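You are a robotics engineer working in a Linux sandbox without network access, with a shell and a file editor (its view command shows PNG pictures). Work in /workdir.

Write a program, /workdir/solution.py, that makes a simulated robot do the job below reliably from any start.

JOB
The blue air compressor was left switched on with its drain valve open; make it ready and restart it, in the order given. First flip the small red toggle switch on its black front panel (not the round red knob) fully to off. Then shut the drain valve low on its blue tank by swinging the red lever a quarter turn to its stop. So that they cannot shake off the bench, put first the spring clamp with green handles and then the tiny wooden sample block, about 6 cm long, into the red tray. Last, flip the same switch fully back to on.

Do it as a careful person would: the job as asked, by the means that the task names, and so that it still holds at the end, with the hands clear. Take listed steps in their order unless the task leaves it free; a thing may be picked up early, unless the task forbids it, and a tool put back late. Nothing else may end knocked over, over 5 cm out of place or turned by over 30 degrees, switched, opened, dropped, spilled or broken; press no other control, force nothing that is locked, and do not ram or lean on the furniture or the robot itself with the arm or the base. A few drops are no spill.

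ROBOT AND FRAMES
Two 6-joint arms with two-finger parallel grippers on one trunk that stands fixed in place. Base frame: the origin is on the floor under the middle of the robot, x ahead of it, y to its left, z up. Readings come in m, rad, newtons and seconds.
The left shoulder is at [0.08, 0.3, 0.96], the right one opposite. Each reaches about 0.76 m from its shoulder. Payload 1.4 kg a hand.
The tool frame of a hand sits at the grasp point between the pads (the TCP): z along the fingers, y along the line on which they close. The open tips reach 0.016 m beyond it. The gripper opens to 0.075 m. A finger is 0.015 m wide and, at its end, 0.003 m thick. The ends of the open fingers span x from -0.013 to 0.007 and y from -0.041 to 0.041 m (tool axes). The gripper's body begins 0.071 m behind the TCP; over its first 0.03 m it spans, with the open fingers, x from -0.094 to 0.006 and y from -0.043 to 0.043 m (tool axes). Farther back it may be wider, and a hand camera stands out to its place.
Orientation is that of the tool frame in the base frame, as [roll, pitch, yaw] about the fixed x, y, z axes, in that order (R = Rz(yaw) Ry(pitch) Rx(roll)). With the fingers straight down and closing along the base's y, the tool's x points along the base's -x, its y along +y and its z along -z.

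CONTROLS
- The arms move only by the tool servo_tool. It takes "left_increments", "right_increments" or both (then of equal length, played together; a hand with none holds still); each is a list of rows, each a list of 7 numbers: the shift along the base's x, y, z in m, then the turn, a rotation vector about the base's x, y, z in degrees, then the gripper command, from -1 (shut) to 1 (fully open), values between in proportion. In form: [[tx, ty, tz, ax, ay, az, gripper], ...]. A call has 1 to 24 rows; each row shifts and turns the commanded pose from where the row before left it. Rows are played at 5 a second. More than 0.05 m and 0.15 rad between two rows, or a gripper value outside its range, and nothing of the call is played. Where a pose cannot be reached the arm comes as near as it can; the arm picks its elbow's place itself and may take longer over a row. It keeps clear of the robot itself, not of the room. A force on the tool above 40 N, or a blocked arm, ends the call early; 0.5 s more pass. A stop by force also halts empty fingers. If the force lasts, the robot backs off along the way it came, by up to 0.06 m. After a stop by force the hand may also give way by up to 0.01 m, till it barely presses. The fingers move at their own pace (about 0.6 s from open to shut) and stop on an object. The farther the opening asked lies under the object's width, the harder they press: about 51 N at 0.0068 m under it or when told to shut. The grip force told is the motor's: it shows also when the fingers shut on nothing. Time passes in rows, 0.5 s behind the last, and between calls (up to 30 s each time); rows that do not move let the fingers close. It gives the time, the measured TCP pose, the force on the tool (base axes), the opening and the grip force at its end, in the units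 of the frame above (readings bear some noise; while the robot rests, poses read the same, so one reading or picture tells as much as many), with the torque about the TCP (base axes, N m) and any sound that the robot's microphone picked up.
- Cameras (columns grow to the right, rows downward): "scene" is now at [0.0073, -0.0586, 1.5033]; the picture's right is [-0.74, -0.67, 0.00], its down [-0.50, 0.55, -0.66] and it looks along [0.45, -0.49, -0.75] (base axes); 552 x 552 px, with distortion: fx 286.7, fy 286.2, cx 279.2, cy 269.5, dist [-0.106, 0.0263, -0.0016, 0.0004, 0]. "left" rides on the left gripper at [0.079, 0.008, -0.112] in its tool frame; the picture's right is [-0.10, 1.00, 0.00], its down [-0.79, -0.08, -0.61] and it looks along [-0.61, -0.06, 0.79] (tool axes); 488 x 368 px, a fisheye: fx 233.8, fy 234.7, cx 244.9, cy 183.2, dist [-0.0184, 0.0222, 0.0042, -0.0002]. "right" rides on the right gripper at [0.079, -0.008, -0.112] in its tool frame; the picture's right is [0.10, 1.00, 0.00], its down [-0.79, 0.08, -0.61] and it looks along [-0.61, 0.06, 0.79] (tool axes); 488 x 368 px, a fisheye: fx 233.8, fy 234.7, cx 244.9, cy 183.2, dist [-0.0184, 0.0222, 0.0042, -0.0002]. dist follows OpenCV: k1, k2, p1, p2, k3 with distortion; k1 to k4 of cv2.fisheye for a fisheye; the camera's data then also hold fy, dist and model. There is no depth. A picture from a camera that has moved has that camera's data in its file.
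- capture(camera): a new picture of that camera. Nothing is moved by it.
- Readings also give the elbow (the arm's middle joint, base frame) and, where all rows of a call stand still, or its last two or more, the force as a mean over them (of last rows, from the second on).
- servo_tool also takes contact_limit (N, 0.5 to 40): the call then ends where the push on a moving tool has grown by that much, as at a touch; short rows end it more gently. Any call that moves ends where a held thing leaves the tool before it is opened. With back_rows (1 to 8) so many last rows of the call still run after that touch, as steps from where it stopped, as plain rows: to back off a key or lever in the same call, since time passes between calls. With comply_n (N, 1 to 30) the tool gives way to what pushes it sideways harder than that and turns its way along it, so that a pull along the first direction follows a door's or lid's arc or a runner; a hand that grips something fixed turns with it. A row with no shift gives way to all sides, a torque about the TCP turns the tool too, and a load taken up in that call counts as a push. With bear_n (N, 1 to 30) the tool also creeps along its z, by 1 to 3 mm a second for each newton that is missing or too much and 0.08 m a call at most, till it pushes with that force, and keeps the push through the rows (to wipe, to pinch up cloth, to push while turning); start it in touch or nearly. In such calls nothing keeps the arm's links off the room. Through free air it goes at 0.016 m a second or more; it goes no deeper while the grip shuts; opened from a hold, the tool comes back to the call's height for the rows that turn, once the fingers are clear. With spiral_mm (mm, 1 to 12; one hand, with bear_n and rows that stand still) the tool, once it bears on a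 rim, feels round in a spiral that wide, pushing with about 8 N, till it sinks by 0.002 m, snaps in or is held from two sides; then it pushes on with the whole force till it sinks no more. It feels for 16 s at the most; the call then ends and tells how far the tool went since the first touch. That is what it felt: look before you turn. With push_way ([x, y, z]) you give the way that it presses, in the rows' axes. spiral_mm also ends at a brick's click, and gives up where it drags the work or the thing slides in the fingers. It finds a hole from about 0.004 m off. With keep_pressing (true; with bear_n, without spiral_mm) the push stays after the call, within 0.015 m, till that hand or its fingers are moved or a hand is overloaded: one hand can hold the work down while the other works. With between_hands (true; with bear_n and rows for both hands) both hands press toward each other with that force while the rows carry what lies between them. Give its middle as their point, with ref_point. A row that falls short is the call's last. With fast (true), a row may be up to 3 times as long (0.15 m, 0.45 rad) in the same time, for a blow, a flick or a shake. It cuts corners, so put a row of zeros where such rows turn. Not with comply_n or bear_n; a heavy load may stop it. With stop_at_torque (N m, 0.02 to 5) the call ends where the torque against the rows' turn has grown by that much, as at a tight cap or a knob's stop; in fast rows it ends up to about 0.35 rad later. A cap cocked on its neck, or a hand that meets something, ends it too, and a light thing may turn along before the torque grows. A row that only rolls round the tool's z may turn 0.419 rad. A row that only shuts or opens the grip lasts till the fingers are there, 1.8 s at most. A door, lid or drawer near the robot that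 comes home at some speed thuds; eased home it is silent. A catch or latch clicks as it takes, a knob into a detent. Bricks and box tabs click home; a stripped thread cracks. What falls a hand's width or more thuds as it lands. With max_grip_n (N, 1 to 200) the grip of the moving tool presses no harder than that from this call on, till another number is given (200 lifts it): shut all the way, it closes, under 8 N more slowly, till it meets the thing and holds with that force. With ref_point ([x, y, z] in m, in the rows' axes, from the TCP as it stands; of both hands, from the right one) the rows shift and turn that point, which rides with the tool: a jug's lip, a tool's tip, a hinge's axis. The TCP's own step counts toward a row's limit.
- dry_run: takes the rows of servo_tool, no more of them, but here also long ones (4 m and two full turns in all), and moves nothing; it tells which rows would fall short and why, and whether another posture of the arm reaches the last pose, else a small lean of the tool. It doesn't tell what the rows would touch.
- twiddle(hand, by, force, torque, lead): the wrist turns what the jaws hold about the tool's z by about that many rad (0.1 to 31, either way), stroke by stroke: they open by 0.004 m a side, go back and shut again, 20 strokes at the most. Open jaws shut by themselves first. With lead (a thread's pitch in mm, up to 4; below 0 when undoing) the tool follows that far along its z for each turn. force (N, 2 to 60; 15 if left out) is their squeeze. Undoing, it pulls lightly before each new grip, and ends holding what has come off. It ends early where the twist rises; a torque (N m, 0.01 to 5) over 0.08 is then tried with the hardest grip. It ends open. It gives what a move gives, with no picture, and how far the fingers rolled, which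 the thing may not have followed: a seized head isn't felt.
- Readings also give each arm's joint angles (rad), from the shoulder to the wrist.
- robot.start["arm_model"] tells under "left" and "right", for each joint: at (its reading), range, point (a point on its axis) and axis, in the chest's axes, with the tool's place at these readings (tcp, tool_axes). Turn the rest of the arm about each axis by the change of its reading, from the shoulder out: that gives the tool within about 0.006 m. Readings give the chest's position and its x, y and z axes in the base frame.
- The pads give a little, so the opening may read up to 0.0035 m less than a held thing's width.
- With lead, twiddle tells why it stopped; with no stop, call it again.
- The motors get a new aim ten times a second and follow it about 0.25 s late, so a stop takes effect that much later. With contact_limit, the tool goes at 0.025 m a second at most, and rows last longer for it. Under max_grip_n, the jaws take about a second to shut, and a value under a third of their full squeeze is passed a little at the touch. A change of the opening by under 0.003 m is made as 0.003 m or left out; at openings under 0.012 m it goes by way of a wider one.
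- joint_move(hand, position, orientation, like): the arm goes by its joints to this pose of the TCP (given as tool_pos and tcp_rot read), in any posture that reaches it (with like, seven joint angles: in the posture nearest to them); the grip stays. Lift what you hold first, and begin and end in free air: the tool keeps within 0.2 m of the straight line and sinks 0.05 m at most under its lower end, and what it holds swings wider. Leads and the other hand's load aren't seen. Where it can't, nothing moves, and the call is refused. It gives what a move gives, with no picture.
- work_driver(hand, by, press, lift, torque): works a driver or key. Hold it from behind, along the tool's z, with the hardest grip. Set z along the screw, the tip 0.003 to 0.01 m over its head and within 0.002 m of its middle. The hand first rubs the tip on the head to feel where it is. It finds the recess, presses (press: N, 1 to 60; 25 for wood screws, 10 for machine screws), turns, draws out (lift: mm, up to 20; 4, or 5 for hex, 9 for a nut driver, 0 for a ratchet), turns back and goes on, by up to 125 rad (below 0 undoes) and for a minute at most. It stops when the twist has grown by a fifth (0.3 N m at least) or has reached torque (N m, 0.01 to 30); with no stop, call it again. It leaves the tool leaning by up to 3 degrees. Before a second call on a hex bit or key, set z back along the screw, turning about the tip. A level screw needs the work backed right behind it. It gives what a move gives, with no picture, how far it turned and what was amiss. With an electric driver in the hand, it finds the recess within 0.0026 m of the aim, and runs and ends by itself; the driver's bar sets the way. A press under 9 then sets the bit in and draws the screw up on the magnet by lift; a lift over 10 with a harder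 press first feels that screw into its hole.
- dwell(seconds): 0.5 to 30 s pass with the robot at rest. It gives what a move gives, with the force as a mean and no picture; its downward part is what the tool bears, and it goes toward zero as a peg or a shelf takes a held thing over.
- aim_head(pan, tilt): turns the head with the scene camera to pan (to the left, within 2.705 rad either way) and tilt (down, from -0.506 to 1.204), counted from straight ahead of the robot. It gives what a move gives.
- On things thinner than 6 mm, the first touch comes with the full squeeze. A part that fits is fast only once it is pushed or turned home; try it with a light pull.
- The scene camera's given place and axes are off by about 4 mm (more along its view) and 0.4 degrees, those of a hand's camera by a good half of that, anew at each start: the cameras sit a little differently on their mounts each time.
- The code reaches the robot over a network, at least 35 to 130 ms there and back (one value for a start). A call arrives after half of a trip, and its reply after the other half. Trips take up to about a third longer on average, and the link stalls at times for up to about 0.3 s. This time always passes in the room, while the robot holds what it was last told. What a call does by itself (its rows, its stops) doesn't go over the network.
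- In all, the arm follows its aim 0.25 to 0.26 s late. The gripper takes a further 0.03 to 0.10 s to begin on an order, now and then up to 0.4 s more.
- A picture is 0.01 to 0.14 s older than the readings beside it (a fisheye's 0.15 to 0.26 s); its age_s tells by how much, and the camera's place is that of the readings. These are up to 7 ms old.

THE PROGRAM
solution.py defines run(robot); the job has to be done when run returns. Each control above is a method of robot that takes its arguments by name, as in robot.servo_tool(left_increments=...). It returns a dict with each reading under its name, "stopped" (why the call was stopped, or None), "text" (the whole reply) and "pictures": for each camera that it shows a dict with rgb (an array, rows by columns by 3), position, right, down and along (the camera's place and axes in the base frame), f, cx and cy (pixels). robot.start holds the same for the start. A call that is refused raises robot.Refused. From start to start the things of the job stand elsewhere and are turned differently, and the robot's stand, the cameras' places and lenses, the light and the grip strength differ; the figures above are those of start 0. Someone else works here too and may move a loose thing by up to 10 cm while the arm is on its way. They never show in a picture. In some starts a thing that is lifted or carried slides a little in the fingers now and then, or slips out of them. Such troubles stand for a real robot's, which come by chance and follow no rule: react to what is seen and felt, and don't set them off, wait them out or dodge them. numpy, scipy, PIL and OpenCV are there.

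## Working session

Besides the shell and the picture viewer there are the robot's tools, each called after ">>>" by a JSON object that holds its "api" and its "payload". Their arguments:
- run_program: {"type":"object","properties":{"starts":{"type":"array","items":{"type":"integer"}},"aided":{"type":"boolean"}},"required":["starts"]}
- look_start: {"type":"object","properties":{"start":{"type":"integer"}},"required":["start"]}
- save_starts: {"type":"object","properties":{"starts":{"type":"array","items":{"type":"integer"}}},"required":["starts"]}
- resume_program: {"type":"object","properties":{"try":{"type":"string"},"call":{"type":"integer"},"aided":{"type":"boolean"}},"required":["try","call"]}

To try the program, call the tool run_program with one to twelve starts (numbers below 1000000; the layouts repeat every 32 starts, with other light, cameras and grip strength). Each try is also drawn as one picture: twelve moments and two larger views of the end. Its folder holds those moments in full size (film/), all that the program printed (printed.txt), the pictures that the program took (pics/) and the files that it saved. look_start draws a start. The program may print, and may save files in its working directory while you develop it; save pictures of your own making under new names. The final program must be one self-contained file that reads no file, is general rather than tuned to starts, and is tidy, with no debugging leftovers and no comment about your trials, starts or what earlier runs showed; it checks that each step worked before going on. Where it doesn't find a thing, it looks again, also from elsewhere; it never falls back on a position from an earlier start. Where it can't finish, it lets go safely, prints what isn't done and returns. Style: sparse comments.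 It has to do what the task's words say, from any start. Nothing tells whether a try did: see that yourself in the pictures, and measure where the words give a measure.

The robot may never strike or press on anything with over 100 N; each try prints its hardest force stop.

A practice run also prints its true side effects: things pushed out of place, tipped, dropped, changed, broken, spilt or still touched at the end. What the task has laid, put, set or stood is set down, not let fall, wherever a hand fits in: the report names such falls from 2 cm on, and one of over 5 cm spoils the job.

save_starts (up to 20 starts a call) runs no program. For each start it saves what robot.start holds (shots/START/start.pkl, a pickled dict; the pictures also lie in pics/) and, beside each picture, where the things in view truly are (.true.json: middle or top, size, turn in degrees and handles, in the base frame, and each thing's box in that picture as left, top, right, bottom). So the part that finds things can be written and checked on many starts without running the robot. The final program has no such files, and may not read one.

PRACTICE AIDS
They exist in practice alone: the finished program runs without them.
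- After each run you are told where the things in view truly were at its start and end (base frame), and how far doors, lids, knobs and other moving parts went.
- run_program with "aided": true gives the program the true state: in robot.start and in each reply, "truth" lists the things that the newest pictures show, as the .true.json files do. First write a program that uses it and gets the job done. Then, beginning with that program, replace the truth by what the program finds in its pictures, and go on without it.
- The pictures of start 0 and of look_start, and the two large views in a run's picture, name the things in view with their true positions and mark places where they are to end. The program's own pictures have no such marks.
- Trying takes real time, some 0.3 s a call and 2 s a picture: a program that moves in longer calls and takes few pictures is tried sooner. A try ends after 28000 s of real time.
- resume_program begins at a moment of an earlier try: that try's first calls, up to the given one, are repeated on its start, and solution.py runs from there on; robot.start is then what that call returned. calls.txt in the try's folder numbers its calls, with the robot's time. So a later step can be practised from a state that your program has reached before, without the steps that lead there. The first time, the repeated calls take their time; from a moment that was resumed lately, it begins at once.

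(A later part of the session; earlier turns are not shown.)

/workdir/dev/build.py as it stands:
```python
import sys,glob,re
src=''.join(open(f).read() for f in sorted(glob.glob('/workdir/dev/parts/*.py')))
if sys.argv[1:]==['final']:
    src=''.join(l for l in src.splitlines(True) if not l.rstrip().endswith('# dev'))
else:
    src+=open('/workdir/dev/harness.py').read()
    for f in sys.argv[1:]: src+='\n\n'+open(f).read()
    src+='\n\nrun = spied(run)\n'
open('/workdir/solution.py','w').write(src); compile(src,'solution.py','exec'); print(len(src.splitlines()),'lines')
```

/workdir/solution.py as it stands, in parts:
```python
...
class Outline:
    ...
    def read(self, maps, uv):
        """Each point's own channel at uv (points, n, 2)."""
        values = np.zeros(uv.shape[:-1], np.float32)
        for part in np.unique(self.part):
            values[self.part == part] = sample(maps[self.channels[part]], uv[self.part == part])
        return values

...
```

>>> {"api": "run_program", "payload": {"starts": [1048,216,207,219], "aided": true}}

```text
start 1048: the program ran to its end; ended at 411 s after 267 calls; force stops 0; side effects: none; picture: runs/047_start1048/film.png
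truly, at the start (base frame, m): compressor switch middle [0.731, -0.07, 1.064], turned to 24.0 degrees (shut -24.0, open 24.0); tank drain valve middle [0.737, -0.04, 0.951], turned to 90.0 degrees (shut 0.0, open 90.0); spring clamp middle [0.447, 0.057, 0.89], turned 43.0 degrees; reject tray middle [0.558, -0.195, 0.91], turned 90.0 degrees; oak sample middle [0.418, -0.096, 0.889], turned 26.0 degrees; vise screw middle [0.251, 0.518, 0.888], turned to 3547.5 degrees (shut 0.0, open 7200.0); newel block middle [0.53, 0.25, 0.924], turned -10.0 degrees; vise jaw middle [0.32, 0.55, 0.955], slid to 0.0493 (shut 0.0, open 0.1); brad nailer middle [0.537, -0.445, 0.906], turned 90.0 degrees; nailer magazine middle [0.56, -0.351, 0.904], slid to 0.0 (shut 0.0, open 0.11); pulls drawer middle [0.564, -0.273, 0.761], slid to 0.0 (shut 0.0, open 0.328); hinges drawer middle [0.564, 0.343, 0.761], slid to 0.0 (shut 0.0, open 0.328); spring clamp handle middle [0.48, 0.034, 0.89], turned to -0.0 degrees (shut 0.0, open 38.0)
truly, at the end (base frame, m): compressor switch middle [0.731, -0.07, 1.064], turned to 24.0 degrees (shut -24.0, open 24.0); tank drain valve middle [0.738, -0.06, 0.931], turned to -0.0 degrees (shut 0.0, open 90.0); spring clamp middle [0.512, -0.214, 0.894], turned 104.0 degrees; reject tray middle [0.556, -0.195, 0.91], turned 90.0 degrees; oak sample middle [0.575, -0.144, 0.893], turned 14.0 degrees; vise jaw middle [0.32, 0.55, 0.955], slid to 0.0493 (shut 0.0, open 0.1); vise screw middle [0.251, 0.518, 0.888], turned to 3547.5 degrees (shut 0.0, open 7200.0); nailer trigger middle [0.494, -0.465, 0.906], slid to -0.0 (shut 0.0, open 0.006); brad nailer middle [0.537, -0.445, 0.906], turned 90.0 degrees; nailer safety nose middle [0.44,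 -0.342, 0.906], slid to -0.0 (shut 0.0, open 0.006); newel block middle [0.53, 0.25, 0.924], turned -10.0 degrees; nailer magazine middle [0.56, -0.351, 0.904], slid to 0.0 (shut 0.0, open 0.11); niche back middle [0.43, -0.8, 0.886], turned -93.0 degrees; nailer magazine catch middle [0.625, -0.336, 0.906], turned to -0.0 degrees (shut 0.0, open 14.0)
truly, parts that move: compressor switch turns from -24 (shut) to 24 (open) degrees: 24 at the start, -24 to 24 on the way, 24 at the end; tank drain valve turns from 0 (shut) to 90 (open) degrees: 90 at the start, -0 to 90 on the way, -0 at the end; vise screw turns from 0 (shut) to 7200 (open) degrees: 3547.5 at the start, 3547.5 to 3547.5 on the way, 3547.5 at the end; vise jaw slides from 0 (shut) to 100 (open) mm: 49.3 at the start, 49.3 to 49.3 on the way, 49.3 at the end; nailer magazine slides from 0 (shut) to 110 (open) mm: 0 at the start, 0 to 0 on the way, 0 at the end; pulls drawer slides from 0 (shut) to 328 (open) mm: 0 at the start, 0 to 0 on the way, 0 at the end; hinges drawer slides from 0 (shut) to 328 (open) mm: 0 at the start, 0 to 0 on the way, 0 at the end; spring clamp handle turns from 0 (shut) to 38 (open) degrees: -0 at the start, -0 to -0 on the way, -0 at the end
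Done: switch off
Done: drain valve shut
Done: clamp into the tray
Done: block into the tray
Done: switch on

start 216: the program ran to its end; ended at 429 s after 270 calls; force stops 0; side effects: none; picture: runs/047_start216/film.png
truly, at the start (base frame, m): compressor switch middle [0.731, -0.07, 1.064], turned to 24.0 degrees (shut -24.0, open 24.0); tank drain valve middle [0.737, -0.04, 0.951], turned to 90.0 degrees (shut 0.0, open 90.0); spring clamp middle [0.447, 0.057, 0.89], turned 43.0 degrees; reject tray middle [0.558, -0.195, 0.91], turned 90.0 degrees; oak sample middle [0.418, -0.096, 0.889], turned 26.0 degrees; vise screw middle [0.251, 0.518, 0.888], turned to 3547.5 degrees (shut 0.0, open 7200.0); newel block middle [0.53, 0.25, 0.924], turned -10.0 degrees; brad nailer middle [0.537, -0.445, 0.906], turned 90.0 degrees; vise jaw middle [0.32, 0.55, 0.955], slid to 0.0493 (shut 0.0, open 0.1); nailer magazine middle [0.56, -0.351, 0.904], slid to 0.0 (shut 0.0, open 0.11); pulls drawer middle [0.564, -0.273, 0.761], slid to 0.0 (shut 0.0, open 0.328); hinges drawer middle [0.564, 0.343, 0.761], slid to 0.0 (shut 0.0, open 0.328); spring clamp handle middle [0.48, 0.034, 0.89], turned to -0.0 degrees (shut 0.0, open 38.0)
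truly, at the end (base frame, m): compressor switch middle [0.731, -0.07, 1.064], turned to 24.0 degrees (shut -24.0, open 24.0); tank drain valve middle [0.738, -0.06, 0.931], turned to -0.0 degrees (shut 0.0, open 90.0); spring clamp middle [0.553, -0.201, 0.894], turned 75.0 degrees; reject tray middle [0.558, -0.195, 0.91], turned 90.0 degrees; oak sample middle [0.515, -0.137, 0.893], turned -1.0 degrees; vise jaw middle [0.32, 0.55, 0.955], slid to 0.0493 (shut 0.0, open 0.1); vise screw middle [0.251, 0.518, 0.888], turned to 3547.5 degrees (shut 0.0, open 7200.0); nailer trigger middle [0.494, -0.465, 0.906], slid to -0.0 (shut 0.0, open 0.006); brad nailer middle [0.537, -0.445, 0.906], turned 90.0 degrees; nailer safety nose middle [0.44, -0.342, 0.906], slid to -0.0 (shut 0.0, open 0.006); nailer magazine middle [0.56, -0.351, 0.904], slid to 0.0 (shut 0.0, open 0.11); newel block middle [0.53, 0.25, 0.924], turned -10.0 degrees; niche back middle [0.43, -0.8, 0.886], turned -93.0 degrees; mixing cup middle [0.42, 0.86, 0.93], turned -90.0 degrees; nailer magazine catch middle [0.625, -0.336, 0.906], turned to -0.0 degrees (shut 0.0, open 14.0)
truly, parts that move: compressor switch turns from -24 (shut) to 24 (open) degrees: 24 at the start, -24 to 24 on the way, 24 at the end; tank drain valve turns from 0 (shut) to 90 (open) degrees: 90 at the start, -0 to 90 on the way, -0 at the end; vise screw turns from 0 (shut) to 7200 (open) degrees: 3547.5 at the start, 3547.5 to 3547.5 on the way, 3547.5 at the end; vise jaw slides from 0 (shut) to 100 (open) mm: 49.3 at the start, 49.3 to 49.3 on the way, 49.3 at the end; nailer magazine slides from 0 (shut) to 110 (open) mm: 0 at the start, 0 to 0 on the way, 0 at the end; pulls drawer slides from 0 (shut) to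 328 (open) mm: 0 at the start, 0 to 0 on the way, 0 at the end; hinges drawer slides from 0 (shut) to 328 (open) mm: 0 at the start, 0 to 0 on the way, 0 at the end; spring clamp handle turns from 0 (shut) to 38 (open) degrees: -0 at the start, -0 to -0 on the way, -0 at the end
Done: switch off
Done: drain valve shut
Done: clamp into the tray
Done: block into the tray
Done: switch on

start 207: the program ran to its end; ended at 322 s after 185 calls; force stops 1, the hardest at 42 N; side effects: none; picture: runs/047_start207/film.png
truly, at the start (base frame, m): compressor switch middle [0.731, -0.02, 1.064], turned to 24.0 degrees (shut -24.0, open 24.0); tank drain valve middle [0.737, 0.01, 0.951], turned to 90.0 degrees (shut 0.0, open 90.0); spring clamp middle [0.47, 0.168, 0.89], turned -112.0 degrees; reject tray middle [0.558, -0.145, 0.91], turned 90.0 degrees; oak sample middle [0.385, -0.052, 0.889], turned -27.0 degrees; nailer safety nose middle [0.44, -0.292, 0.906], slid to -0.0 (shut 0.0, open 0.006); spring clamp handle middle [0.43, 0.175, 0.89], turned to -0.0 degrees (shut 0.0, open 38.0); newel block middle [0.53, 0.3, 0.924], turned -10.0 degrees; brad nailer middle [0.537, -0.395, 0.906], turned 90.0 degrees; nailer magazine middle [0.56, -0.301, 0.904], slid to 0.0 (shut 0.0, open 0.11); pulls drawer middle [0.564, -0.223, 0.761], slid to 0.0 (shut 0.0, open 0.328); hinges drawer middle [0.564, 0.393, 0.761], slid to 0.0 (shut 0.0, open 0.328)
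truly, at the end (base frame, m): compressor switch middle [0.731, -0.02, 1.064], turned to 24.0 degrees (shut -24.0, open 24.0); tank drain valve middle [0.738, -0.01, 0.931], turned to -0.0 degrees (shut 0.0, open 90.0); spring clamp middle [0.605, -0.137, 0.894], turned -75.0 degrees; reject tray middle [0.56, -0.145, 0.91], turned 91.0 degrees; oak sample middle [0.53, -0.208, 0.893], turned 90.0 degrees; vise jaw middle [0.32, 0.6, 0.955], slid to 0.0493 (shut 0.0, open 0.1); nailer trigger middle [0.494, -0.415, 0.906], slid to -0.0 (shut 0.0, open 0.006); brad nailer middle [0.537, -0.395, 0.906], turned 90.0 degrees; vise screw middle [0.251, 0.568, 0.888], turned to 3547.5 degrees (shut 0.0, open 7200.0); nailer safety nose middle [0.44, -0.292, 0.906], slid to -0.0 (shut 0.0, open 0.006); nailer magazine middle [0.56, -0.301, 0.904], slid to 0.0 (shut 0.0, open 0.11); newel block middle [0.53, 0.3, 0.924], turned -10.0 degrees; niche back middle [0.43, -0.75, 0.886], turned -93.0 degrees; nailer magazine catch middle [0.625, -0.286, 0.906], turned to -0.0 degrees (shut 0.0, open 14.0); staple gun lever middle [0.631, -0.804, 1.004], turned to -0.0 degrees (shut 0.0, open 24.0)
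truly, parts that move: compressor switch turns from -24 (shut) to 24 (open) degrees: 24 at the start, -24 to 24 on the way, 24 at the end; tank drain valve turns from 0 (shut) to 90 (open) degrees: 90 at the start, -0 to 90 on the way, -0 at the end; nailer safety nose slides from 0 (shut) to 6 (open) mm: -0 at the start, -0 to -0 on the way, -0 at the end; spring clamp handle turns from 0 (shut) to 38 (open) degrees: -0 at the start, -0 to -0 on the way, -0 at the end; nailer magazine slides from 0 (shut) to 110 (open) mm: 0 at the start, 0 to 0 on the way, 0 at the end; pulls drawer slides from 0 (shut) to 328 (open) mm: 0 at the start, 0 to 0 on the way, 0 at the end; hinges drawer slides from 0 (shut) to 328 (open) mm: 0 at the start, 0 to 0 on the way, 0 at the end; safety valve ring slides from 0 (shut) to 8 (open) mm: -0 at the start, -0 to -0 on the way, -0 at the end
Done: switch off
Done: drain valve shut
Done: clamp into the tray
Done: block into the tray
Done: switch on

start 219: the program ran to its end; ended at 381 s after 207 calls; force stops 0; side effects: none; picture: runs/047_start219/film.png
truly, at the start (base frame, m): compressor switch middle [0.731, -0.07, 1.064], turned to 24.0 degrees (shut -24.0, open 24.0); tank drain valve middle [0.737, -0.04, 0.951], turned to 90.0 degrees (shut 0.0, open 90.0); spring clamp middle [0.547, 0.1, 0.89], turned 41.0 degrees; reject tray middle [0.558, -0.195, 0.91], turned 90.0 degrees; oak sample middle [0.419, -0.149, 0.889], turned 173.0 degrees; vise screw middle [0.251, 0.518, 0.888], turned to 3547.5 degrees (shut 0.0, open 7200.0); newel block middle [0.53, 0.25, 0.924], turned -10.0 degrees; brad nailer middle [0.537, -0.445, 0.906], turned 90.0 degrees; vise jaw middle [0.32, 0.55,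 0.955], slid to 0.0493 (shut 0.0, open 0.1); nailer magazine middle [0.56, -0.351, 0.904], slid to 0.0 (shut 0.0, open 0.11); hinges drawer middle [0.564, 0.343, 0.761], slid to 0.0 (shut 0.0, open 0.328); pulls drawer middle [0.564, -0.273, 0.761], slid to 0.0 (shut 0.0, open 0.328); spring clamp handle middle [0.58, 0.076, 0.89], turned to -0.0 degrees (shut 0.0, open 38.0)
truly, at the end (base frame, m): compressor switch middle [0.731, -0.07, 1.064], turned to 24.0 degrees (shut -24.0, open 24.0); tank drain valve middle [0.738, -0.059, 0.931], turned to -0.0 degrees (shut 0.0, open 90.0); spring clamp middle [0.595, -0.175, 0.894], turned -60.0 degrees; reject tray middle [0.558, -0.195, 0.91], turned 90.0 degrees; oak sample middle [0.526, -0.257, 0.893], turned 180.0 degrees; vise jaw middle [0.32, 0.55, 0.955], slid to 0.0493 (shut 0.0, open 0.1); vise screw middle [0.251, 0.518, 0.888], turned to 3547.5 degrees (shut 0.0, open 7200.0); nailer trigger middle [0.494, -0.465, 0.906], slid to -0.0 (shut 0.0, open 0.006); brad nailer middle [0.537, -0.445, 0.906], turned 90.0 degrees; nailer safety nose middle [0.44, -0.342, 0.906], slid to -0.0 (shut 0.0, open 0.006); nailer magazine middle [0.56, -0.351, 0.904], slid to 0.0 (shut 0.0, open 0.11); newel block middle [0.53, 0.25, 0.924], turned -10.0 degrees; niche back middle [0.43, -0.8, 0.886], turned -93.0 degrees; nailer magazine catch middle [0.625, -0.336, 0.906], turned to -0.0 degrees (shut 0.0, open 14.0); mixing cup middle [0.42, 0.86, 0.93], turned -90.0 degrees
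truly, parts that move: compressor switch turns from -24 (shut) to 24 (open) degrees: 24 at the start, -24 to 24 on the way, 24 at the end; tank drain valve turns from 0 (shut) to 90 (open) degrees: 90 at the start, -0 to 90 on the way, -0 at the end; vise screw turns from 0 (shut) to 7200 (open) degrees: 3547.5 at the start, 3547.5 to 3547.5 on the way, 3547.5 at the end; vise jaw slides from 0 (shut) to 100 (open) mm: 49.3 at the start, 49.3 to 49.3 on the way, 49.3 at the end; nailer magazine slides from 0 (shut) to 110 (open) mm: 0 at the start, 0 to 0 on the way, 0 at the end; hinges drawer slides from 0 (shut) to 328 (open) mm: 0 at the start, 0 to 0 on the way, 0 at the end; pulls drawer slides from 0 (shut) to 328 (open) mm: 0 at the start, 0 to 0 on the way, 0 at the end; spring clamp handle turns from 0 (shut) to 38 (open) degrees: -0 at the start, -0 to 8.8 on the way, -0 at the end
Done: switch off
Done: drain valve shut
Done: clamp into the tray
Done: block into the tray
Done: switch on
```

```bash
cd /workdir; cat dev/tr.sh; ls runs/047_start1048; bash dev/tr.sh 047_start1048 | cut -c1-230 | head -70
```

```text
#!/bin/bash
# tr.sh run [from to]: short trace
f=$(ls -d /workdir/runs/$1* | head -1)/trace.txt
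if [ -n "$2" ]; then awk -F'[][ ]+' -v a=$2 -v b=$3 '$2>=a && $2<=b' $f | grep -v capture | cut -c1-175
else grep -v ' go \|capture\|travel\|twist' $f | sed 's/ \[ *-\?[0-9]*\.\( \+-\?[0-9]*\.\)\{5\}\] dp/ dp/' | cut -c1-150; fi
calls.txt
film
film.png
fit_011_block.jpg
fit_011_clamp.jpg
fit_011_timber.jpg
fit_011_tray.jpg
fit_015_panel.jpg
fit_018_panel.jpg
fit_035_panel.jpg
fit_041_panel.jpg
fit_044_panel.jpg
fit_051_panel.jpg
fit_054_panel.jpg
fit_069_panel.jpg
fit_072_panel.jpg
fit_075_panel.jpg
fit_089_panel.jpg
fit_092_panel.jpg
fit_096_panel.jpg
fit_112_panel.jpg
fit_115_panel.jpg
fit_118_panel.jpg
fit_131_panel.jpg
fit_134_panel.jpg
fit_137_panel.jpg
fit_150_panel.jpg
fit_155_block.jpg
fit_155_clamp.jpg
fit_155_tray.jpg
fit_158_clamp.jpg
fit_165_clamp.jpg
fit_169_clamp.jpg
fit_173_clamp.jpg
fit_186_tray.jpg
fit_201_clamp.jpg
fit_205_block.jpg
fit_205_clamp.jpg
fit_205_tray.jpg
fit_208_block.jpg
fit_214_block.jpg
fit_228_tray.jpg
fit_230_clamp.jpg
fit_243_block.jpg
fit_246_panel.jpg
fit_249_panel.jpg
fit_265_panel.jpg
log.pkl
look_158.pkl
look_165.pkl
look_169.pkl
look_173.pkl
look_186.pkl
look_201.pkl
look_208.pkl
look_214.pkl
look_228.pkl
look_230.pkl
look_243.pkl
pics
printed.txt
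solution.py
trace.txt
[ 11  22.6] spot tray [1. 0. 0. 0.] off -2 6 0
[ 11  22.6] spot timber [0.92 0.92 0.   0.  ] off -3 5 2
[ 11  22.6] spot clamp [0.91 0.   0.   0.  ] off -4 2 1
[ 11  22.6] spot block [0.94 0.94 0.   0.  ] off -1 4 1
[ 11  22.6] stroke switch left from 24: cost 0.96 ypr [  0.   2. -90.] sw 0 lead 22 turn 17 open 0.036 gaps [ 3. 43. 61.]
[ 15  42.5] panel left dp [-0.  3. -4.] angles [29.9 86.9] true 23.9 90.0 [1.  1.  1.  1.  0.  0.6 0.8] [1. 1.]
[ 18  45.0] panel left dp [-0.  2. -5.] angles [29.1 88.2] true 23.9 90.0 [1.  1.  0.9 1.  0.  0.6 0.7] [1. 1.]
[ 23  51.5] pinched 0.0068 force [ 1.7 -1.9  0.5]
[ 28  56.6]    ! servo_tool {'heard': 'click'} None
[ 30  59.5] pressed [-1. 36. 25. 99. -3. 24.] [ 2.1 -1.7  3.8]
[ 35  65.6] panel left dp [ 1.  4. -6.] angles [-26.2  87.6] true -24.0 90.0 [1.  1.  1.  1.  0.  0.6 0.8] [1. 1.]
[ 35  65.6] stroke valve right from 88: cost 4.38 ypr [   0.   12. -100.] sw 1 lead 77 turn 46 open 0.072 gaps [ 4. 10. 14.]
[ 41  83.2] panel right dp [-4.  9. 17.] angles [-27.   90.3] true -24.0 90.0 [ 0.9  1.   0.9  0.9  1.  -0.   0.6] [1. 1.]
[ 44  85.9] panel right dp [-1. 10. 17.] angles [-23.8  89.4] true -24.0 90.0 [0.9 1.  1.  0.7 0.9 0.4 0.6] [1. 1.]
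[ 45  88.5] stroke valve left from 89: cost 4.98 ypr [ -10.   10. -100.] sw 0 lead 81 turn 29 open 0.072 gaps [ 4. 14. 12.]
[ 51 105.2] panel left dp [ 5.  9. -5.] angles [-28.3  89.3] true -24.0 90.0 [0.9 1.  0.9 0.6 0.9 0.8 0.8] [1. 1.]
[ 54 107.7] panel left dp [ 4.  9. -5.] angles [-29.2  88.8] true -24.0 90.0 [0.9 1.  1.  0.5 0.9 0.8 0.6] [1. 1.]
[ 59 114.8] pinched 0.0527 force [-4.7  2.1  0.2]
[ 69 126.1] panel left dp [ 4.  7. -6.] angles [-25.7  77.1] true -24.0 77.7 [0.9 1.  0.9 0.9 0.9 0.6 0.8] [1. 1.]
[ 69 126.1] stroke valve left from 77: cost 4.49 ypr [-10.  10. -94.] sw 0 lead 75 turn 17 open 0.072 gaps [ 5. 17. 18.]
[ 72 129.9] panel left dp [ 3.  7. -6.] angles [-27.5  77.9] true -24.0 77.7 [0.9 1.  0.9 0.9 0.9 0.8 0.8] [1. 1.]
[ 75 132.4] panel left dp [ 3.  6. -5.] angles [-26.5  76.2] true -24.0 77.7 [1.  1.  1.  0.5 0.7 0.8 0.7] [1. 1.]
[ 80 139.4] pinched 0.0528 force [-5.9  3.8  0.7]
[ 89 149.2] panel left dp [ 3.  6. -4.] angles [-26.3  63. ] true -24.0 63.5 [1.  1.  0.9 0.8 0.8 0.7 0.8] [1. 1.]
[ 89 149.2] stroke valve left from 63: cost 3.62 ypr [-10.  10. -94.] sw 0 lead 61 turn 17 open 0.072 gaps [ 5. 16. 17.]
[ 92 153.0] panel left dp [ 4.  8. -2.] angles [-25.3  63.1] true -24.0 63.5 [1.  0.9 1.  0.8 0.8 0.6 0.8] [1. 1.]
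[ 96 156.6] panel left dp [ 2.  6. -4.] angles [-25.6  63.6] true -24.0 63.5 [1.  0.9 1.  0.4 0.7 0.5 0.7] [1. 1.]
[103 166.8] pinched 0.0514 force [ 4.8 -2.5  0. ]
[112 177.1] panel left dp [ 1.  5. -5.] angles [-27.3  47.4] true -24.0 48.3 [1.  1.  0.9 0.8 0.8 0.8 0.8] [1. 1.]
[112 177.1] stroke valve left from 47: cost 3.00 ypr [-10.  10. -94.] sw 0 lead 45 turn 11 open 0.068 gaps [ 5. 16. 16.]
[115 180.8] panel left dp [ 3.  7. -4.] angles [-27.7  47.7] true -24.0 48.3 [1.  1.  1.  0.8 0.9 0.8 0.8] [1. 1.]
[118 183.4] panel left dp [ 1.  4. -6.] angles [-26.4  46.5] true -24.0 48.3 [1.  0.9 1.  0.5 0.6 0.8 0.6] [1. 1.]
[123 190.1] pinched 0.0158 force [ 2.5 -1.  -1. ]
[131 198.8] panel left dp [ 1.  5. -5.] angles [-28.5   1.6] true -24.0 -0.0 [1.  1.  1.  0.7 0.9 0.7 0.8] [1.  0.9]
[131 198.8] stroke valve left from 2: cost 1.65 ypr [-15.  12. -94.] sw 0 lead 1 turn 11 open 0.036 gaps [ 7.  8. 18.]
[134 201.6] panel left dp [ 1.  4. -4.] angles [-29.1   0.7] true -24.0 -0.0 [1.  1.  1.  0.6 0.9 0.8 0.7] [1. 1.]
[137 204.1] panel left dp [ 1.  4. -5.] angles [-26.8  -0.3] true -24.0 -0.0 [0.9 1.  1.  0.4 0.8 0.7 0.5] [1. 1.]
[142 210.8] pinched 0.0144 force [-7.5  4.   1. ]
[150 220.8] panel left dp [ 0.  3. -6.] angles [-29.   -1.6] true -24.0 -0.0 [1.  1.  1.  0.6 0.9 0.8 0.6] [1. 1.]
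[155 230.9] spot tray [1.   0.94 0.   0.  ] off -2 6 0
[155 230.9] spot block [0.94 0.93 0.   0.  ] off -1 4 1
[155 230.9] spot clamp [0.91 0.   0.   0.  ] off -4 2 1
[155 230.9] carry clamp right cost 2.38 pick 0.96 lay 1.42 (best 1.11) lean -24 tilt -11 width 0.041  
[158 247.0] look clamp right 1.04 []  marks 5 dp [-3.  9. 19.] change [ 8.  3. -1.] off 4 4 0
[165 255.2] look clamp right 0.95 []  marks 5 dp [11. 22.  2.] change [ 6.  1. -1.] off 10 5 -1
[166 257.3] carry clamp right cost 2.90 pick 1.66 lay 1.23 (best 1.23) lean -16 tilt 0 width 0.009  
[169 265.2] look clamp right 1.04 []  marks 6 dp [-11.  21.  14.] change [-12.   3.  -0.] off -2 9 -1
[173 269.2] look clamp right 1.00 []  marks 6 dp [-12.  23.  11.] change [-0.  2. -0.] off -2 11 -2
[182 279.2] gripped clamp tilt 0 0.0102 [0. 0. 6.] [-2.5 -1.1 -0.5]
[183 281.0] lifted clamp 0.0102
[183 281.0] berth [-0.022 -0.     0.262] 3.81
[186 288.0] look tray right 0.99 []  marks 5 dp [ 2.  9. 16.] change [ 2.  2. -1.] off -1 8 -1
[186 288.0] berth [-0.022  0.     0.262] 4.03
[196 302.9] down 0.0102 [ 1.  3. 10.] [-10.6  -1.2   3.2]
[201 308.5] look clamp right 0.82 []  marks 6 dp [ 2.  6. 14.] change [-4. -0.  1.] off 1 10 2
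[205 321.4] spot tray [1. 0. 0. 0.] off -2 6 -0
[205 321.4] spot clamp [0.87 0.   0.   0.  ] off 0 4 4
[205 321.4] spot block [0.94 0.94 0.   0.  ] off -1 4 1
[205 321.4] carry block right cost 1.51 pick 0.91 lay 0.61 (best 0.10) lean -24 tilt 0 width 0.029  
[208 335.4] look block right 1.15 []  marks 6 dp [-11.   9.  15.] change [-2. -0. -1.] off -3 3 0
[214 341.6] look block right 1.11 []  marks 6 dp [-9. 11. 11.] change [-0.  1. -0.] off -3 4 -0
[224 353.0] gripped block tilt 0 0.0292 [-1.  0.  3.] [-1.1 -0.4  0. ]
[225 355.0] lifted block 0.0292
[225 355.0] berth [0.03  0.06  4.974] 0.73
[228 358.6] look tray right 1.15 []  marks 0 dp [-5. 13. 12.] change [ 2. -1.  0.] off 0 6 0
[230 360.1] look clamp right 0.78 []  marks 6 dp [-5. 12. 11.] change [-1.  1. -1.] off 0 5 2
[230 360.1] berth [0.03  0.06  4.974] 0.84
[238 371.4] down 0.0292 [-0. -0. 15.] [-2.1  0.2  6.4]
[243 376.5] look block right 1.15 []  marks 6 dp [-2.  9. 11.] change [-10.  -8.  -0.] off 2 6 1
[243 376.5] stroke switch right from -24: cost 1.79 ypr [ 10.  -2. -85.] sw 0 lead 23 turn 11 open 0.036 gaps [  3.  56. 116.]
```

```bash
cd /workdir && grep -n "STOPPED" -B8 -A4 runs/047_start207/printed.txt | cut -c1-220 | head -50; cat dev/parts/70_controls.py
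```

```text
# The arms are too soft to push switch or lever over, but they twist well: each is pinched and turned about its axis.

class Control(NamedTuple):
    name: str
    part: int
    ends: tuple
    slack: float  # how near to an end it must be seen
    snaps: bool
    pivot: np.ndarray
    axis: tuple
    points: tuple  # where the handle points at angle 0
    radius: float  # where it is pinched
    size: tuple  # its length and width between the pads
    pad: float  # how far beyond the TCP the pads take it
    lead: float  # how far the jaws may be turned ahead of it
    box: tuple
    pitches: tuple
    rolls: tuple


SWITCH = Control('switch', 0, (-SWITCH_THROW, SWITCH_THROW), 12 * DEG, True, SWITCH_PIVOT, (0, 1, 0), (-1, 0, 0),
                 0.016, (0.02, 0.007), 0.008, 27 * DEG, PADDLE_BOX, range(-20, 21, 2), range(-95, -84, 5))
VALVE = Control('valve', 1, (0.0, np.pi / 2), 4 * DEG, False, VALVE_PIVOT, (-1, 0, 0), (0, -1, 0),
                0.0185, (0.05, 0.0124), 0.006, 82 * DEG, LEVER_BOX, (6, 8, 10, 12, *range(16, 33, 4)), range(-112, -69, 6))
STAND_OFF = 0.055


def plan_stroke(world, control, goal, most_lead, blocked):
    """The arm, opening, turning axis and poses (p, R) of the best stroke toward `goal`, unlike those that were blocked."""
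    pose, angle = world.poses['compressor'], np.clip(world.angles[control.part], *control.ends)
    frame, pivot = rot(2, pose[2]), placed(control.pivot, pose)
    along = frame @ Rotation.from_rotvec(angle * np.array(control.axis)).apply(control.points)
    axis = frame @ control.axis * (1 if goal > np.mean(control.ends) else -1)
    yaw, pitch, roll, swivel = np.array(list(itertools.product(
        range(-35, 26, 5), control.pitches, control.rolls, (0, 1)))).T
    R = frame @ tool_rot(yaw * DEG, pitch * DEG, roll * DEG)
    lead = wrap(np.arctan2(-R[..., 1] @ along, R[..., 1] @ np.cross(axis, along)) - 0.7, np.pi) + 0.7
    askew = np.abs(R[..., 1] @ axis)
    keep = (lead > 0) & (lead < most_lead) & (askew < 0.37)
    dislike = 3 * askew ** 2 + (yaw * DEG) ** 2 + 0.2 * swivel
    dislike += sum(short(Rotation.from_matrix(R @ other.T).magnitude(), 0.25) for other in blocked)
    R, lead, swivel, dislike = (values[keep, None] for values in (R, lead, swivel, dislike))
    openings = np.minimum(0.074, 0.004 * np.round((np.c_[np.sin(lead), np.cos(lead)] @ control.size + 0.022) / 0.004))
    turns = np.arange(0, abs(goal - angle) + 0.27, 0.1)
    if control.snaps:  # the squeeze draws the paddle in line with the jaws, and it goes the last bit by itself
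        dislike = dislike + 10 * np.maximum(abs(goal - angle) - 0.15 - turns - lead, 0) + turns
    else:
        dislike = dislike + 3 * (turns[-1] - turns)
    swing = Rotation.from_rotvec(turns[:, None] * axis).as_matrix()
    # The handle can swivel between the pads, which lets the fingers keep their heading.
    heading = apply(np.swapaxes(swing @ R, -1, -2), R[..., 2])
    R = swing @ R @ rot(1, swivel * np.arctan2(heading[..., 0], heading[..., 2]))
    p = pivot + control.radius * swing @ along - R @ [-0.002, 0, control.pad]
    best = (np.inf,)
    for arm in world.arms:
        q, spare = arm.solve(p, R)[0], arm.solve(*shifted(p, R, pose, world.seen_from.get(arm, pose)))[1]
        back, spare_back = arm.solve(p - STAND_OFF * R[..., 2], R)
        fine = np.cumprod((spare > 0.03) & (spare_back > 0.03), 1) > 0
        cost = np.full(fine.shape, np.inf)
        for opening in np.unique(openings[fine[:, 0]]):
            these = fine & (openings == opening)[:, None]
            fingers, rest, height = np.min([arm.gaps(j[these], opening, world.poses, [control.box])
                                            for j in (q, (q + back) / 2, back)], 0)
            margin = np.min([fingers, rest - 0.004, height - 0.006], 0)
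            cost[these] = np.select([margin > 0, margin > -0.004], [0, 10], np.inf) + short(spare[these], 0.2)
            cost[these] += arm.shunned(back[these])
            cost[these] += 3 * short(rest, 0.025) + 3 * short(height, 0.022) + 2 * short(fingers, 0.006)
        cost = np.maximum.accumulate(cost, 1) + dislike
        cost[:, :2] = np.inf
        k, last = np.unravel_index(cost.argmin(), cost.shape)
        if cost[k, last] < best[0]:
            opening = openings[k]  # dev
            best = cost[k, last], arm, openings[k], axis, p[k, :last + 1], R[k, :last + 1]
            note = 'stroke %s %s from %.0f: cost %.2f ypr %s sw %d lead %.0f turn %.0f open %.3f gaps %s' % (control.name, arm.side, angle / DEG, cost[k, last], np.round(Rotation.from_matrix(frame.T @ R[k, 0] @ LEVEL.T).as_euler('ZYX', degrees=True)), swivel[k, 0], lead[k, 0] / DEG, turns[last] / DEG, opening, np.round(np.min(arm.gaps(q[k, :last + 1], opening, world.poses, [control.box]), 1) * 1000))  # dev
    if best[0] == np.inf and control.pad < 0.01:  # the very tips of the fingers reach a little farther
        return plan_stroke(world, control._replace(pad=0.01), goal, most_lead, blocked)
    if best[0] == np.inf:
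        raise Trouble('the %s is out of reach' % control.name)
    trace(note)  # dev
    return best[1:]


def twist(arm, stroke, axis, limit):
    """Takes a pinched handle through the stroke's joint angles. True if it would not follow."""
    start = arm.read - stroke[0]
    for count, (before, q) in enumerate(zip(stroke, stroke[1:])):
        if count > 2 and q[2] < 0.33:  # near full stretch the hand does not keep its course
            break
        moved = arm.play([start + q + np.clip(q - before, -1.3 * arm.FRICTION, 1.3 * arm.FRICTION)], step=0.02)
        behind = Rotation.from_matrix(arm.chain.fk(arm.aim)[1] @ arm.chain.fk(arm.read)[1].T).as_rotvec() @ axis
        trace('  twist %.3f' % behind, 'width', arm.width, 'lag', np.round((arm.aim - arm.read) * 1000), arm.force)  # dev
        if behind > limit or not moved:
            return True
    return False


def set_control(world, control, goal):
    """Turns a control to one of its ends, stroke by stroke, until the hand camera shows it there."""
    twist_limit, most_lead, blocked = 0.125, control.lead, []
    for _ in range(14):
        if control.snaps and abs(world.angles[control.part] - goal) < control.slack:
            world.angles[control.part] = -goal
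        angle, planned = world.angles[control.part], world.poses['compressor']
        arm, opening, axis, places, axes = plan_stroke(world, control, goal, most_lead, blocked)

        def joints(back=0.0):
            p, R = shifted(places, axes, planned, world.poses['compressor'])
            return arm.solve(p - back * R[..., 2], R)[0]

        def inspect():
            for back in (0.0, 0.03, -0.02):
                if back:
                    arm.go(joints(STAND_OFF + back)[0])
                if world.look_at_panel(arm)[control.part]:
                    return world.angles[control.part]
            raise Trouble('the %s cannot be made out' % control.name)

        world.employ(arm)
        arm.set_grip(opening)
        arm.travel(joints(STAND_OFF)[0], world.poses)
        if abs(inspect() - angle) > 0.3:
            if abs(world.angles[control.part] - goal) < control.slack:
                return
            continue
        free = arm.go(joints(0.031)[0], within=0.005)
        world.look_at_panel(arm)
        in_reach = arm.solve(*shifted(places[0], axes[0], planned, world.poses['compressor']))[1] > -0.15
        if not (free and in_reach and arm.close_in(lambda back: joints(back)[0])):
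            arm.draw_back(0.03)
            blocked.append(axes[0])
            continue
        arm.open_to(0.0, max_grip_n=200)
        trace('pinched', arm.width, 'force', arm.force)  # dev
        first = arm.pose()[1]
        stalled = arm.width > 0.003 and twist(arm, joints(), axis, twist_limit)
        turned = Rotation.from_matrix(arm.pose()[1] @ first.T).as_rotvec() @ axis
        arm.play([arm.read])
        arm.open_to(min(arm.width + 0.018, opening))
        if control.snaps:
            arm.draw_back(0.006)
            arm.press(4.5 * np.sign(goal) * UP)
            trace('pressed', np.round((arm.aim - arm.read) * 1000), arm.force)  # dev
            arm.set_grip(opening)
            arm.play([arm.read])
        arm.draw_back(0.045)
        arm.recover()
        arm.go(joints(STAND_OFF)[0])
        world.angles[control.part] = goal if control.snaps else max(angle - turned, goal)
        left = (inspect() - goal) * np.sign(np.mean(control.ends) - goal)
        # A long stroke may end just short of the stop; a short one is turned well past it.
        if left < (control.slack if control.snaps or abs(angle - goal) < 0.2 else 0.5 * DEG):
            return
        twist_limit = min(twist_limit + 0.03 * stalled, 0.2)
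        most_lead = max(most_lead - 0.15 * control.snaps, 0.15)
    raise Trouble('the %s did not get to its stop' % control.name)
```

```bash
cd /workdir && grep -n "STOPPED" -B14 -A6 runs/047_start207/trace.txt | cut -c1-200 | head -60
```

```text
62-[ 63 102.3]    ! capture {'taken': ''} None
63-[ 63 102.3] panel left [ 3.  5.  5. 71. 27. 34.] dp [ -4.  -2. -24.] angles [-27.4  46.6] true -24.0 47.4 [0.8 1.  0.9 0.8 1.  0.7 0.5] [1. 1.]
64-[ 64 103.7]   go l 0 [-1.7 -1.8 -1. ] 0.3 deg moved [  -4.   91. -145.   70.    0.   -4.] lag [  7.  17. -17.  13.  11.  -7.]
65-[ 66 104.8]    ! capture {'taken': ''} None
66-[ 66 104.8] panel left [ 3.  3.  5. 78. 23. 29.] dp [ -4.  -0. -24.] angles [-28.2  46. ] true -24.0 47.4 [1.  1.  0.9 0.6 0.9 0.8 0.5] [1. 1.]
67-[ 67 106.2]   go l 0 [-0.3  0.4 -2.1] 0.2 deg moved [  4.  30. -40.   3.   7.   7.] lag [  5.  15. -19.  16.   8.   2.]
68-[ 68 107.3]   go l 0 [1.3 1.3 3. ] 0.5 deg moved [  1.  15. -44.  25. -10.  -1.] lag [  5.  19. -13.   8.   4.   2.]
69-[ 69 108.3]   go l 1 [ 0.1  0.8 -5.5] 0.5 deg moved [ 1. 10.  8. -7. 11. -1.] lag [  3.  12.  11. -13.   5.   3.]
70-[ 70 109.4]   go l 2 [ 0.6  2.  -2.2] 0.2 deg moved [  1.  -3.   2. -10.  -4.   2.] lag [  0. -26.   8.  -4.   1.   2.]
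71-[ 71 110.4]   go l 3 [0.5 0.7 4. ] 0.4 deg moved [-2. -8. -6.  8. -0.  1.] lag [ -1. -22. -13.  13.   2.  -0.]
72-[ 72 111.5]   go l 4 [ 0.5 -0.7  0.7] 0.1 deg moved [-2.  5. -5. 10. -1. -3.] lag [ 0. 14. -6.  4.  3. -6.]
73-[ 73 113.5]   go l 0 [-0.8  1.1  0.6] 0.3 deg moved [   7.   81. -135.   47.    5.    1.] lag [  4.  19. -22.  20.   8.  -5.]
74-[ 74 114.5]   go l 0 [ 0.9  0.1 -0.3] 0.3 deg moved [ -0.  10. -16.   6.  -0.  -0.] lag [  4.  13. -17.  25.  10.  -4.]
75-[ 75 115.7]    ! servo_tool {'stopped in row 1 (left hand)': 'the force on the tool passed its limit at 42 N (the readings are from after the stop); the commanded pose is now the measured one'} sto
76:[ 75 115.7] STOPPED stopped in row 1 (left hand): the force on the tool passed its limit at 42 N (the readings are from after the stop); the commanded pose is now the measured one
77-[ 75 115.7] pinched 0.0151 force [-2.1  0.7 -0.3]
78-[ 76 116.9]   twist 0.033 width 0.0151 lag [ -4.  -9. -15.  23. -11.  33.] [-17.6   7.4   0. ]
79-[ 77 117.9]   twist 0.039 width 0.015 lag [ -5.  -3. -21.  29. -11.  36.] [-10.1   4.9  -0.2]
80-[ 78 119.0]   twist 0.107 width 0.0158 lag [-11.   4. -27.  22. -30. 105.] [-14.8   8.3  -0.5]
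81-[ 79 120.0]   twist 0.143 width 0.0171 lag [-10.   9. -32.  29. -19. 141.] [-14.5   8.8  -0.4]
82-[ 82 124.5]   go l 0 [ 0.1  2.3 -0.6] 0.4 deg moved [ -18. -202.  325. -123.  -19.    0.] lag [ -6. -20.   5.  -1.  -4. -15.]
```

```bash
cd /workdir && python dev/build.py final && cp solution.py dev/final_v3.py && diff dev/final_v2.py solution.py; grep -n "trace\|snap(\|# dev\|truth\|open(\|pickle" solution.py; python -m pyflakes solution.py 2>/dev/null; python -c "import ast;ast.parse(open('solution.py').read())" && wc -l solution.py
```

```text
1650 lines
1454c1454,1455
<     limit, near, misses = way.pick(world)[0] + 1.5 + world.setbacks, False, 0
---
>     cost, hold = way.pick(world)
>     limit, near, misses = cost + 1.5 + world.setbacks, False, 0
1456,1458c1457
<         (cost, hold), form, before = way.pick(world), world.forms[name], world.poses[name]
<         if cost > limit or form.level() is not way.thing:
<             return False
---
>         form, before = world.forms[name], world.poses[name]
1467a1467
>         cost, hold = way.pick(world)
1469c1469,1470
<         if near and same and (seen or misses > 1):
---
>         suits = cost <= limit and world.forms[name].level() is way.thing
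>         if near and same and suits and (seen or misses > 1):
1470a1472,1475
>         if near:  # the fingers may already be around the thing: they keep their opening till they are clear
>             arm.go(arm.raised(arm.q, 0.06), step=0.02)
>         if not suits:
>             return False
1474,1477c1479
<     (cost, hold), form = way.pick(world), world.forms[name]
<     if cost > limit or form.level() is not way.thing:
<         return False
<     pose = world.poses.pop(name)
---
>     form, pose = world.forms[name], world.poses.pop(name)
1650 solution.py
```

>>> {"api": "run_program", "payload": {"starts": [1080,1054,1057,1058,1061,1063,1066,1069,1071,1078,1082,1083]}}

```text
start 1080: the program ran to its end; ended at 480 s after 304 calls; force stops 1, the hardest at 40 N; side effects: none; picture: runs/048_start1080/film.png
truly, at the start (base frame, m): compressor switch middle [0.731, -0.07, 1.064], turned to 24.0 degrees (shut -24.0, open 24.0); tank drain valve middle [0.737, -0.04, 0.951], turned to 90.0 degrees (shut 0.0, open 90.0); spring clamp middle [0.447, 0.057, 0.89], turned 43.0 degrees; reject tray middle [0.558, -0.195, 0.91], turned 90.0 degrees; oak sample middle [0.418, -0.096, 0.889], turned 26.0 degrees; vise screw middle [0.251, 0.518, 0.888], turned to 3547.5 degrees (shut 0.0, open 7200.0); newel block middle [0.53, 0.25, 0.924], turned -10.0 degrees; vise jaw middle [0.32, 0.55, 0.955], slid to 0.0493 (shut 0.0, open 0.1); brad nailer middle [0.537, -0.445, 0.906], turned 90.0 degrees; nailer magazine middle [0.56, -0.351, 0.904], slid to 0.0 (shut 0.0, open 0.11); pulls drawer middle [0.564, -0.273, 0.761], slid to 0.0 (shut 0.0, open 0.328); hinges drawer middle [0.564, 0.343, 0.761], slid to 0.0 (shut 0.0, open 0.328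); spring clamp handle middle [0.48, 0.034, 0.89], turned to -0.0 degrees (shut 0.0, open 38.0)
truly, at the end (base frame, m): compressor switch middle [0.732, -0.071, 1.064], turned to 24.0 degrees (shut -24.0, open 24.0); tank drain valve middle [0.738, -0.061, 0.931], turned to -0.0 degrees (shut 0.0, open 90.0); spring clamp middle [0.544, -0.206, 0.894], turned 76.0 degrees; reject tray middle [0.558, -0.2, 0.91], turned 91.0 degrees; oak sample middle [0.511, -0.154, 0.893], turned 91.0 degrees; vise jaw middle [0.32, 0.55, 0.955], slid to 0.0493 (shut 0.0, open 0.1); vise screw middle [0.251, 0.518, 0.888], turned to 3547.5 degrees (shut 0.0, open 7200.0); nailer trigger middle [0.494, -0.465, 0.906], slid to -0.0 (shut 0.0, open 0.006); brad nailer middle [0.537, -0.445, 0.906], turned 90.0 degrees; nailer safety nose middle [0.44, -0.342, 0.906], slid to -0.0 (shut 0.0, open 0.006); newel block middle [0.53, 0.25, 0.924], turned -10.0 degrees; nailer magazine middle [0.56, -0.351, 0.904], slid to 0.0 (shut 0.0, open 0.11); niche back middle [0.43, -0.8, 0.886], turned -93.0 degrees
truly, parts that move: compressor switch turns from -24 (shut) to 24 (open) degrees: 24 at the start, -24 to 24 on the way, 24 at the end; tank drain valve turns from 0 (shut) to 90 (open) degrees: 90 at the start, -0 to 90 on the way, -0 at the end; vise screw turns from 0 (shut) to 7200 (open) degrees: 3547.5 at the start, 3547.5 to 3547.5 on the way, 3547.5 at the end; vise jaw slides from 0 (shut) to 100 (open) mm: 49.3 at the start, 49.3 to 49.3 on the way, 49.3 at the end; nailer magazine slides from 0 (shut) to 110 (open) mm: 0 at the start, 0 to 0 on the way, 0 at the end; pulls drawer slides from 0 (shut) to 328 (open) mm: 0 at the start, 0 to 0 on the way, 0 at the end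; hinges drawer slides from 0 (shut) to 328 (open) mm: 0 at the start, 0 to 0 on the way, 0 at the end; spring clamp handle turns from 0 (shut) to 38 (open) degrees: -0 at the start, -0 to -0 on the way, -0 at the end
Done: switch off
Done: drain valve shut
Done: clamp into the tray
Done: block into the tray
Done: switch on

start 1054: the program ran to its end; ended at 419 s after 232 calls; force stops 0; side effects: none; picture: runs/048_start1054/film.png
truly, at the start (base frame, m): compressor switch middle [0.731, -0.02, 1.064], turned to 24.0 degrees (shut -24.0, open 24.0); tank drain valve middle [0.737, 0.01, 0.951], turned to 90.0 degrees (shut 0.0, open 90.0); spring clamp middle [0.557, 0.177, 0.89], turned -26.0 degrees; reject tray middle [0.545, -0.132, 0.91], turned 98.0 degrees; oak sample middle [0.405, -0.158, 0.889], turned 73.0 degrees; nailer safety nose middle [0.44, -0.292, 0.906], slid to -0.0 (shut 0.0, open 0.006); brad nailer middle [0.537, -0.395, 0.906], turned 90.0 degrees; newel block middle [0.53, 0.3, 0.924], turned -10.0 degrees; nailer magazine middle [0.56, -0.301, 0.904], slid to 0.0 (shut 0.0, open 0.11); vise screw middle [0.251, 0.568, 0.888], turned to 3547.5 degrees (shut 0.0, open 7200.0); spring clamp handle middle [0.547, 0.138, 0.89], turned to -0.0 degrees (shut 0.0, open 38.0); pulls drawer middle [0.564, -0.223, 0.761], slid to 0.0 (shut 0.0, open 0.328); hinges drawer middle [0.564, 0.393, 0.761], slid to 0.0 (shut 0.0, open 0.328); vise jaw middle [0.32, 0.6, 0.955], slid to 0.0493 (shut 0.0, open 0.1); nailer magazine catch middle [0.625, -0.286, 0.906], turned to -0.0 degrees (shut 0.0, open 14.0)
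truly, at the end (base frame, m): compressor switch middle [0.731, -0.02, 1.064], turned to 24.0 degrees (shut -24.0, open 24.0); tank drain valve middle [0.738, -0.01, 0.931], turned to -0.0 degrees (shut 0.0, open 90.0); spring clamp middle [0.589, -0.112, 0.894], turned -67.0 degrees; reject tray middle [0.545, -0.132, 0.91], turned 98.0 degrees; oak sample middle [0.53, -0.196, 0.893], turned 25.0 degrees; vise jaw middle [0.32, 0.6, 0.955], slid to 0.0493 (shut 0.0, open 0.1); vise screw middle [0.251, 0.568, 0.888], turned to 3547.5 degrees (shut 0.0, open 7200.0); nailer trigger middle [0.494, -0.415, 0.906], slid to -0.0 (shut 0.0, open 0.006); brad nailer middle [0.537, -0.395, 0.906], turned 90.0 degrees; nailer safety nose middle [0.44, -0.292, 0.906], slid to -0.0 (shut 0.0, open 0.006); newel block middle [0.53, 0.3, 0.924], turned -10.0 degrees; nailer magazine middle [0.56, -0.301, 0.904], slid to 0.0 (shut 0.0, open 0.11); niche back middle [0.43, -0.75, 0.886], turned -93.0 degrees; nailer magazine catch middle [0.625, -0.286, 0.906], turned to -0.0 degrees (shut 0.0, open 14.0)
truly, parts that move: compressor switch turns from -24 (shut) to 24 (open) degrees: 24 at the start, -24 to 24 on the way, 24 at the end; tank drain valve turns from 0 (shut) to 90 (open) degrees: 90 at the start, -0 to 90 on the way, -0 at the end; nailer safety nose slides from 0 (shut) to 6 (open) mm: -0 at the start, -0 to -0 on the way, -0 at the end; nailer magazine slides from 0 (shut) to 110 (open) mm: 0 at the start, 0 to 0 on the way, 0 at the end; vise screw turns from 0 (shut) to 7200 (open) degrees: 3547.5 at the start, 3547.5 to 3547.5 on the way, 3547.5 at the end; spring clamp handle turns from 0 (shut) to 38 (open) degrees: -0 at the start, -0 to -0 on the way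, -0 at the end; pulls drawer slides from 0 (shut) to 328 (open) mm: 0 at the start, 0 to 0 on the way, 0 at the end; hinges drawer slides from 0 (shut) to 328 (open) mm: 0 at the start, 0 to 0 on the way, 0 at the end
Done: switch off
Done: drain valve shut
Done: clamp into the tray
Done: block into the tray
Done: switch on

start 1057: the program ran to its end; ended at 315 s after 175 calls; force stops 0; side effects: none; picture: runs/048_start1057/film.png
truly, at the start (base frame, m): compressor switch middle [0.731, 0.13, 1.064], turned to 24.0 degrees (shut -24.0, open 24.0); tank drain valve middle [0.737, 0.16, 0.951], turned to 90.0 degrees (shut 0.0, open 90.0); spring clamp middle [0.504, 0.248, 0.89], turned 156.0 degrees; reject tray middle [0.558, 0.005, 0.91], turned 90.0 degrees; oak sample middle [0.386, 0.098, 0.889], turned -127.0 degrees; nailer trigger middle [0.494, -0.265, 0.906], slid to -0.0 (shut 0.0, open 0.006); brad nailer middle [0.537, -0.245, 0.906], turned 90.0 degrees; spring clamp handle middle [0.513, 0.287, 0.89], turned to -0.0 degrees (shut 0.0, open 38.0); nailer safety nose middle [0.44, -0.142, 0.906], slid to -0.0 (shut 0.0, open 0.006); newel block middle [0.53, 0.45, 0.924], turned -10.0 degrees; nailer magazine middle [0.56, -0.151, 0.904], slid to 0.0 (shut 0.0, open 0.11); niche back middle [0.43, -0.6, 0.886], turned -93.0 degrees; nailer magazine catch middle [0.625, -0.136, 0.906], turned to -0.0 degrees (shut 0.0, open 14.0); pulls drawer middle [0.564, -0.073, 0.761], slid to 0.0 (shut 0.0, open 0.328); hinges drawer middle [0.564, 0.543, 0.761], slid to 0.0 (shut 0.0, open 0.328)
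truly, at the end (base frame, m): compressor switch middle [0.731, 0.13, 1.064], turned to 24.0 degrees (shut -24.0, open 24.0); tank drain valve middle [0.738, 0.14, 0.931], turned to -0.0 degrees (shut 0.0, open 90.0); spring clamp middle [0.555, -0.015, 0.894], turned 90.0 degrees; reject tray middle [0.558, 0.005, 0.91], turned 90.0 degrees; oak sample middle [0.521, 0.049, 0.893], turned -90.0 degrees; vise jaw middle [0.32, 0.75, 0.955], slid to 0.0493 (shut 0.0, open 0.1); niche back middle [0.43, -0.6, 0.886], turned -93.0 degrees; vise screw middle [0.251, 0.718, 0.888], turned to 3547.5 degrees (shut 0.0, open 7200.0); staple gun lever middle [0.631, -0.654, 1.004], turned to -0.0 degrees (shut 0.0, open 24.0); brad nailer middle [0.537, -0.245, 0.906], turned 90.0 degrees; nailer trigger middle [0.494, -0.265, 0.906], slid to -0.0 (shut 0.0, open 0.006); newel block middle [0.53, 0.45, 0.924], turned -10.0 degrees; staple gun middle [0.63, -0.658, 0.927], turned -100.0 degrees; nailer safety nose middle [0.44, -0.142, 0.906], slid to -0.0 (shut 0.0, open 0.006)
truly, parts that move: compressor switch turns from -24 (shut) to 24 (open) degrees: 24 at the start, -24 to 24 on the way, 24 at the end; tank drain valve turns from 0 (shut) to 90 (open) degrees: 90 at the start, -0 to 90 on the way, -0 at the end; nailer trigger slides from 0 (shut) to 6 (open) mm: -0 at the start, -0 to -0 on the way, -0 at the end; spring clamp handle turns from 0 (shut) to 38 (open) degrees: -0 at the start, -0 to -0 on the way, -0 at the end; nailer safety nose slides from 0 (shut) to 6 (open) mm: -0 at the start, -0 to -0 on the way, -0 at the end; nailer magazine slides from 0 (shut) to 110 (open) mm: 0 at the start, 0 to 0 on the way, 0 at the end; nailer magazine catch turns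 from 0 (shut) to 14 (open) degrees: -0 at the start, -0 to -0 on the way, -0 at the end; pulls drawer slides from 0 (shut) to 328 (open) mm: 0 at the start, 0 to 0 on the way, 0 at the end
Done: switch off
Done: drain valve shut
Done: clamp into the tray
Done: block into the tray
Done: switch on

start 1058: the program ran to its end; ended at 500 s after 207 calls; force stops 0; side effects: none; picture: runs/048_start1058/film.png
truly, at the start (base frame, m): compressor switch middle [0.731, 0.03, 1.064], turned to 24.0 degrees (shut -24.0, open 24.0); tank drain valve middle [0.737, 0.06, 0.951], turned to 90.0 degrees (shut 0.0, open 90.0); spring clamp middle [0.493, 0.161, 0.89], turned -113.0 degrees; reject tray middle [0.558, -0.095, 0.91], turned 90.0 degrees; oak sample middle [0.409, -0.001, 0.889], turned 176.0 degrees; nailer safety nose middle [0.44, -0.242, 0.906], slid to -0.0 (shut 0.0, open 0.006); spring clamp handle middle [0.454, 0.168, 0.89], turned to -0.0 degrees (shut 0.0, open 38.0); brad nailer middle [0.537, -0.345, 0.906], turned 90.0 degrees; newel block middle [0.53, 0.35, 0.924], turned -10.0 degrees; nailer magazine middle [0.56, -0.251, 0.904], slid to 0.0 (shut 0.0, open 0.11); pulls drawer middle [0.564, -0.173, 0.761], slid to 0.0 (shut 0.0, open 0.328); hinges drawer middle [0.564, 0.443, 0.761], slid to 0.0 (shut 0.0, open 0.328); nailer magazine catch middle [0.625, -0.236, 0.906], turned to -0.0 degrees (shut 0.0, open 14.0); niche back middle [0.43, -0.7, 0.886], turned -93.0 degrees
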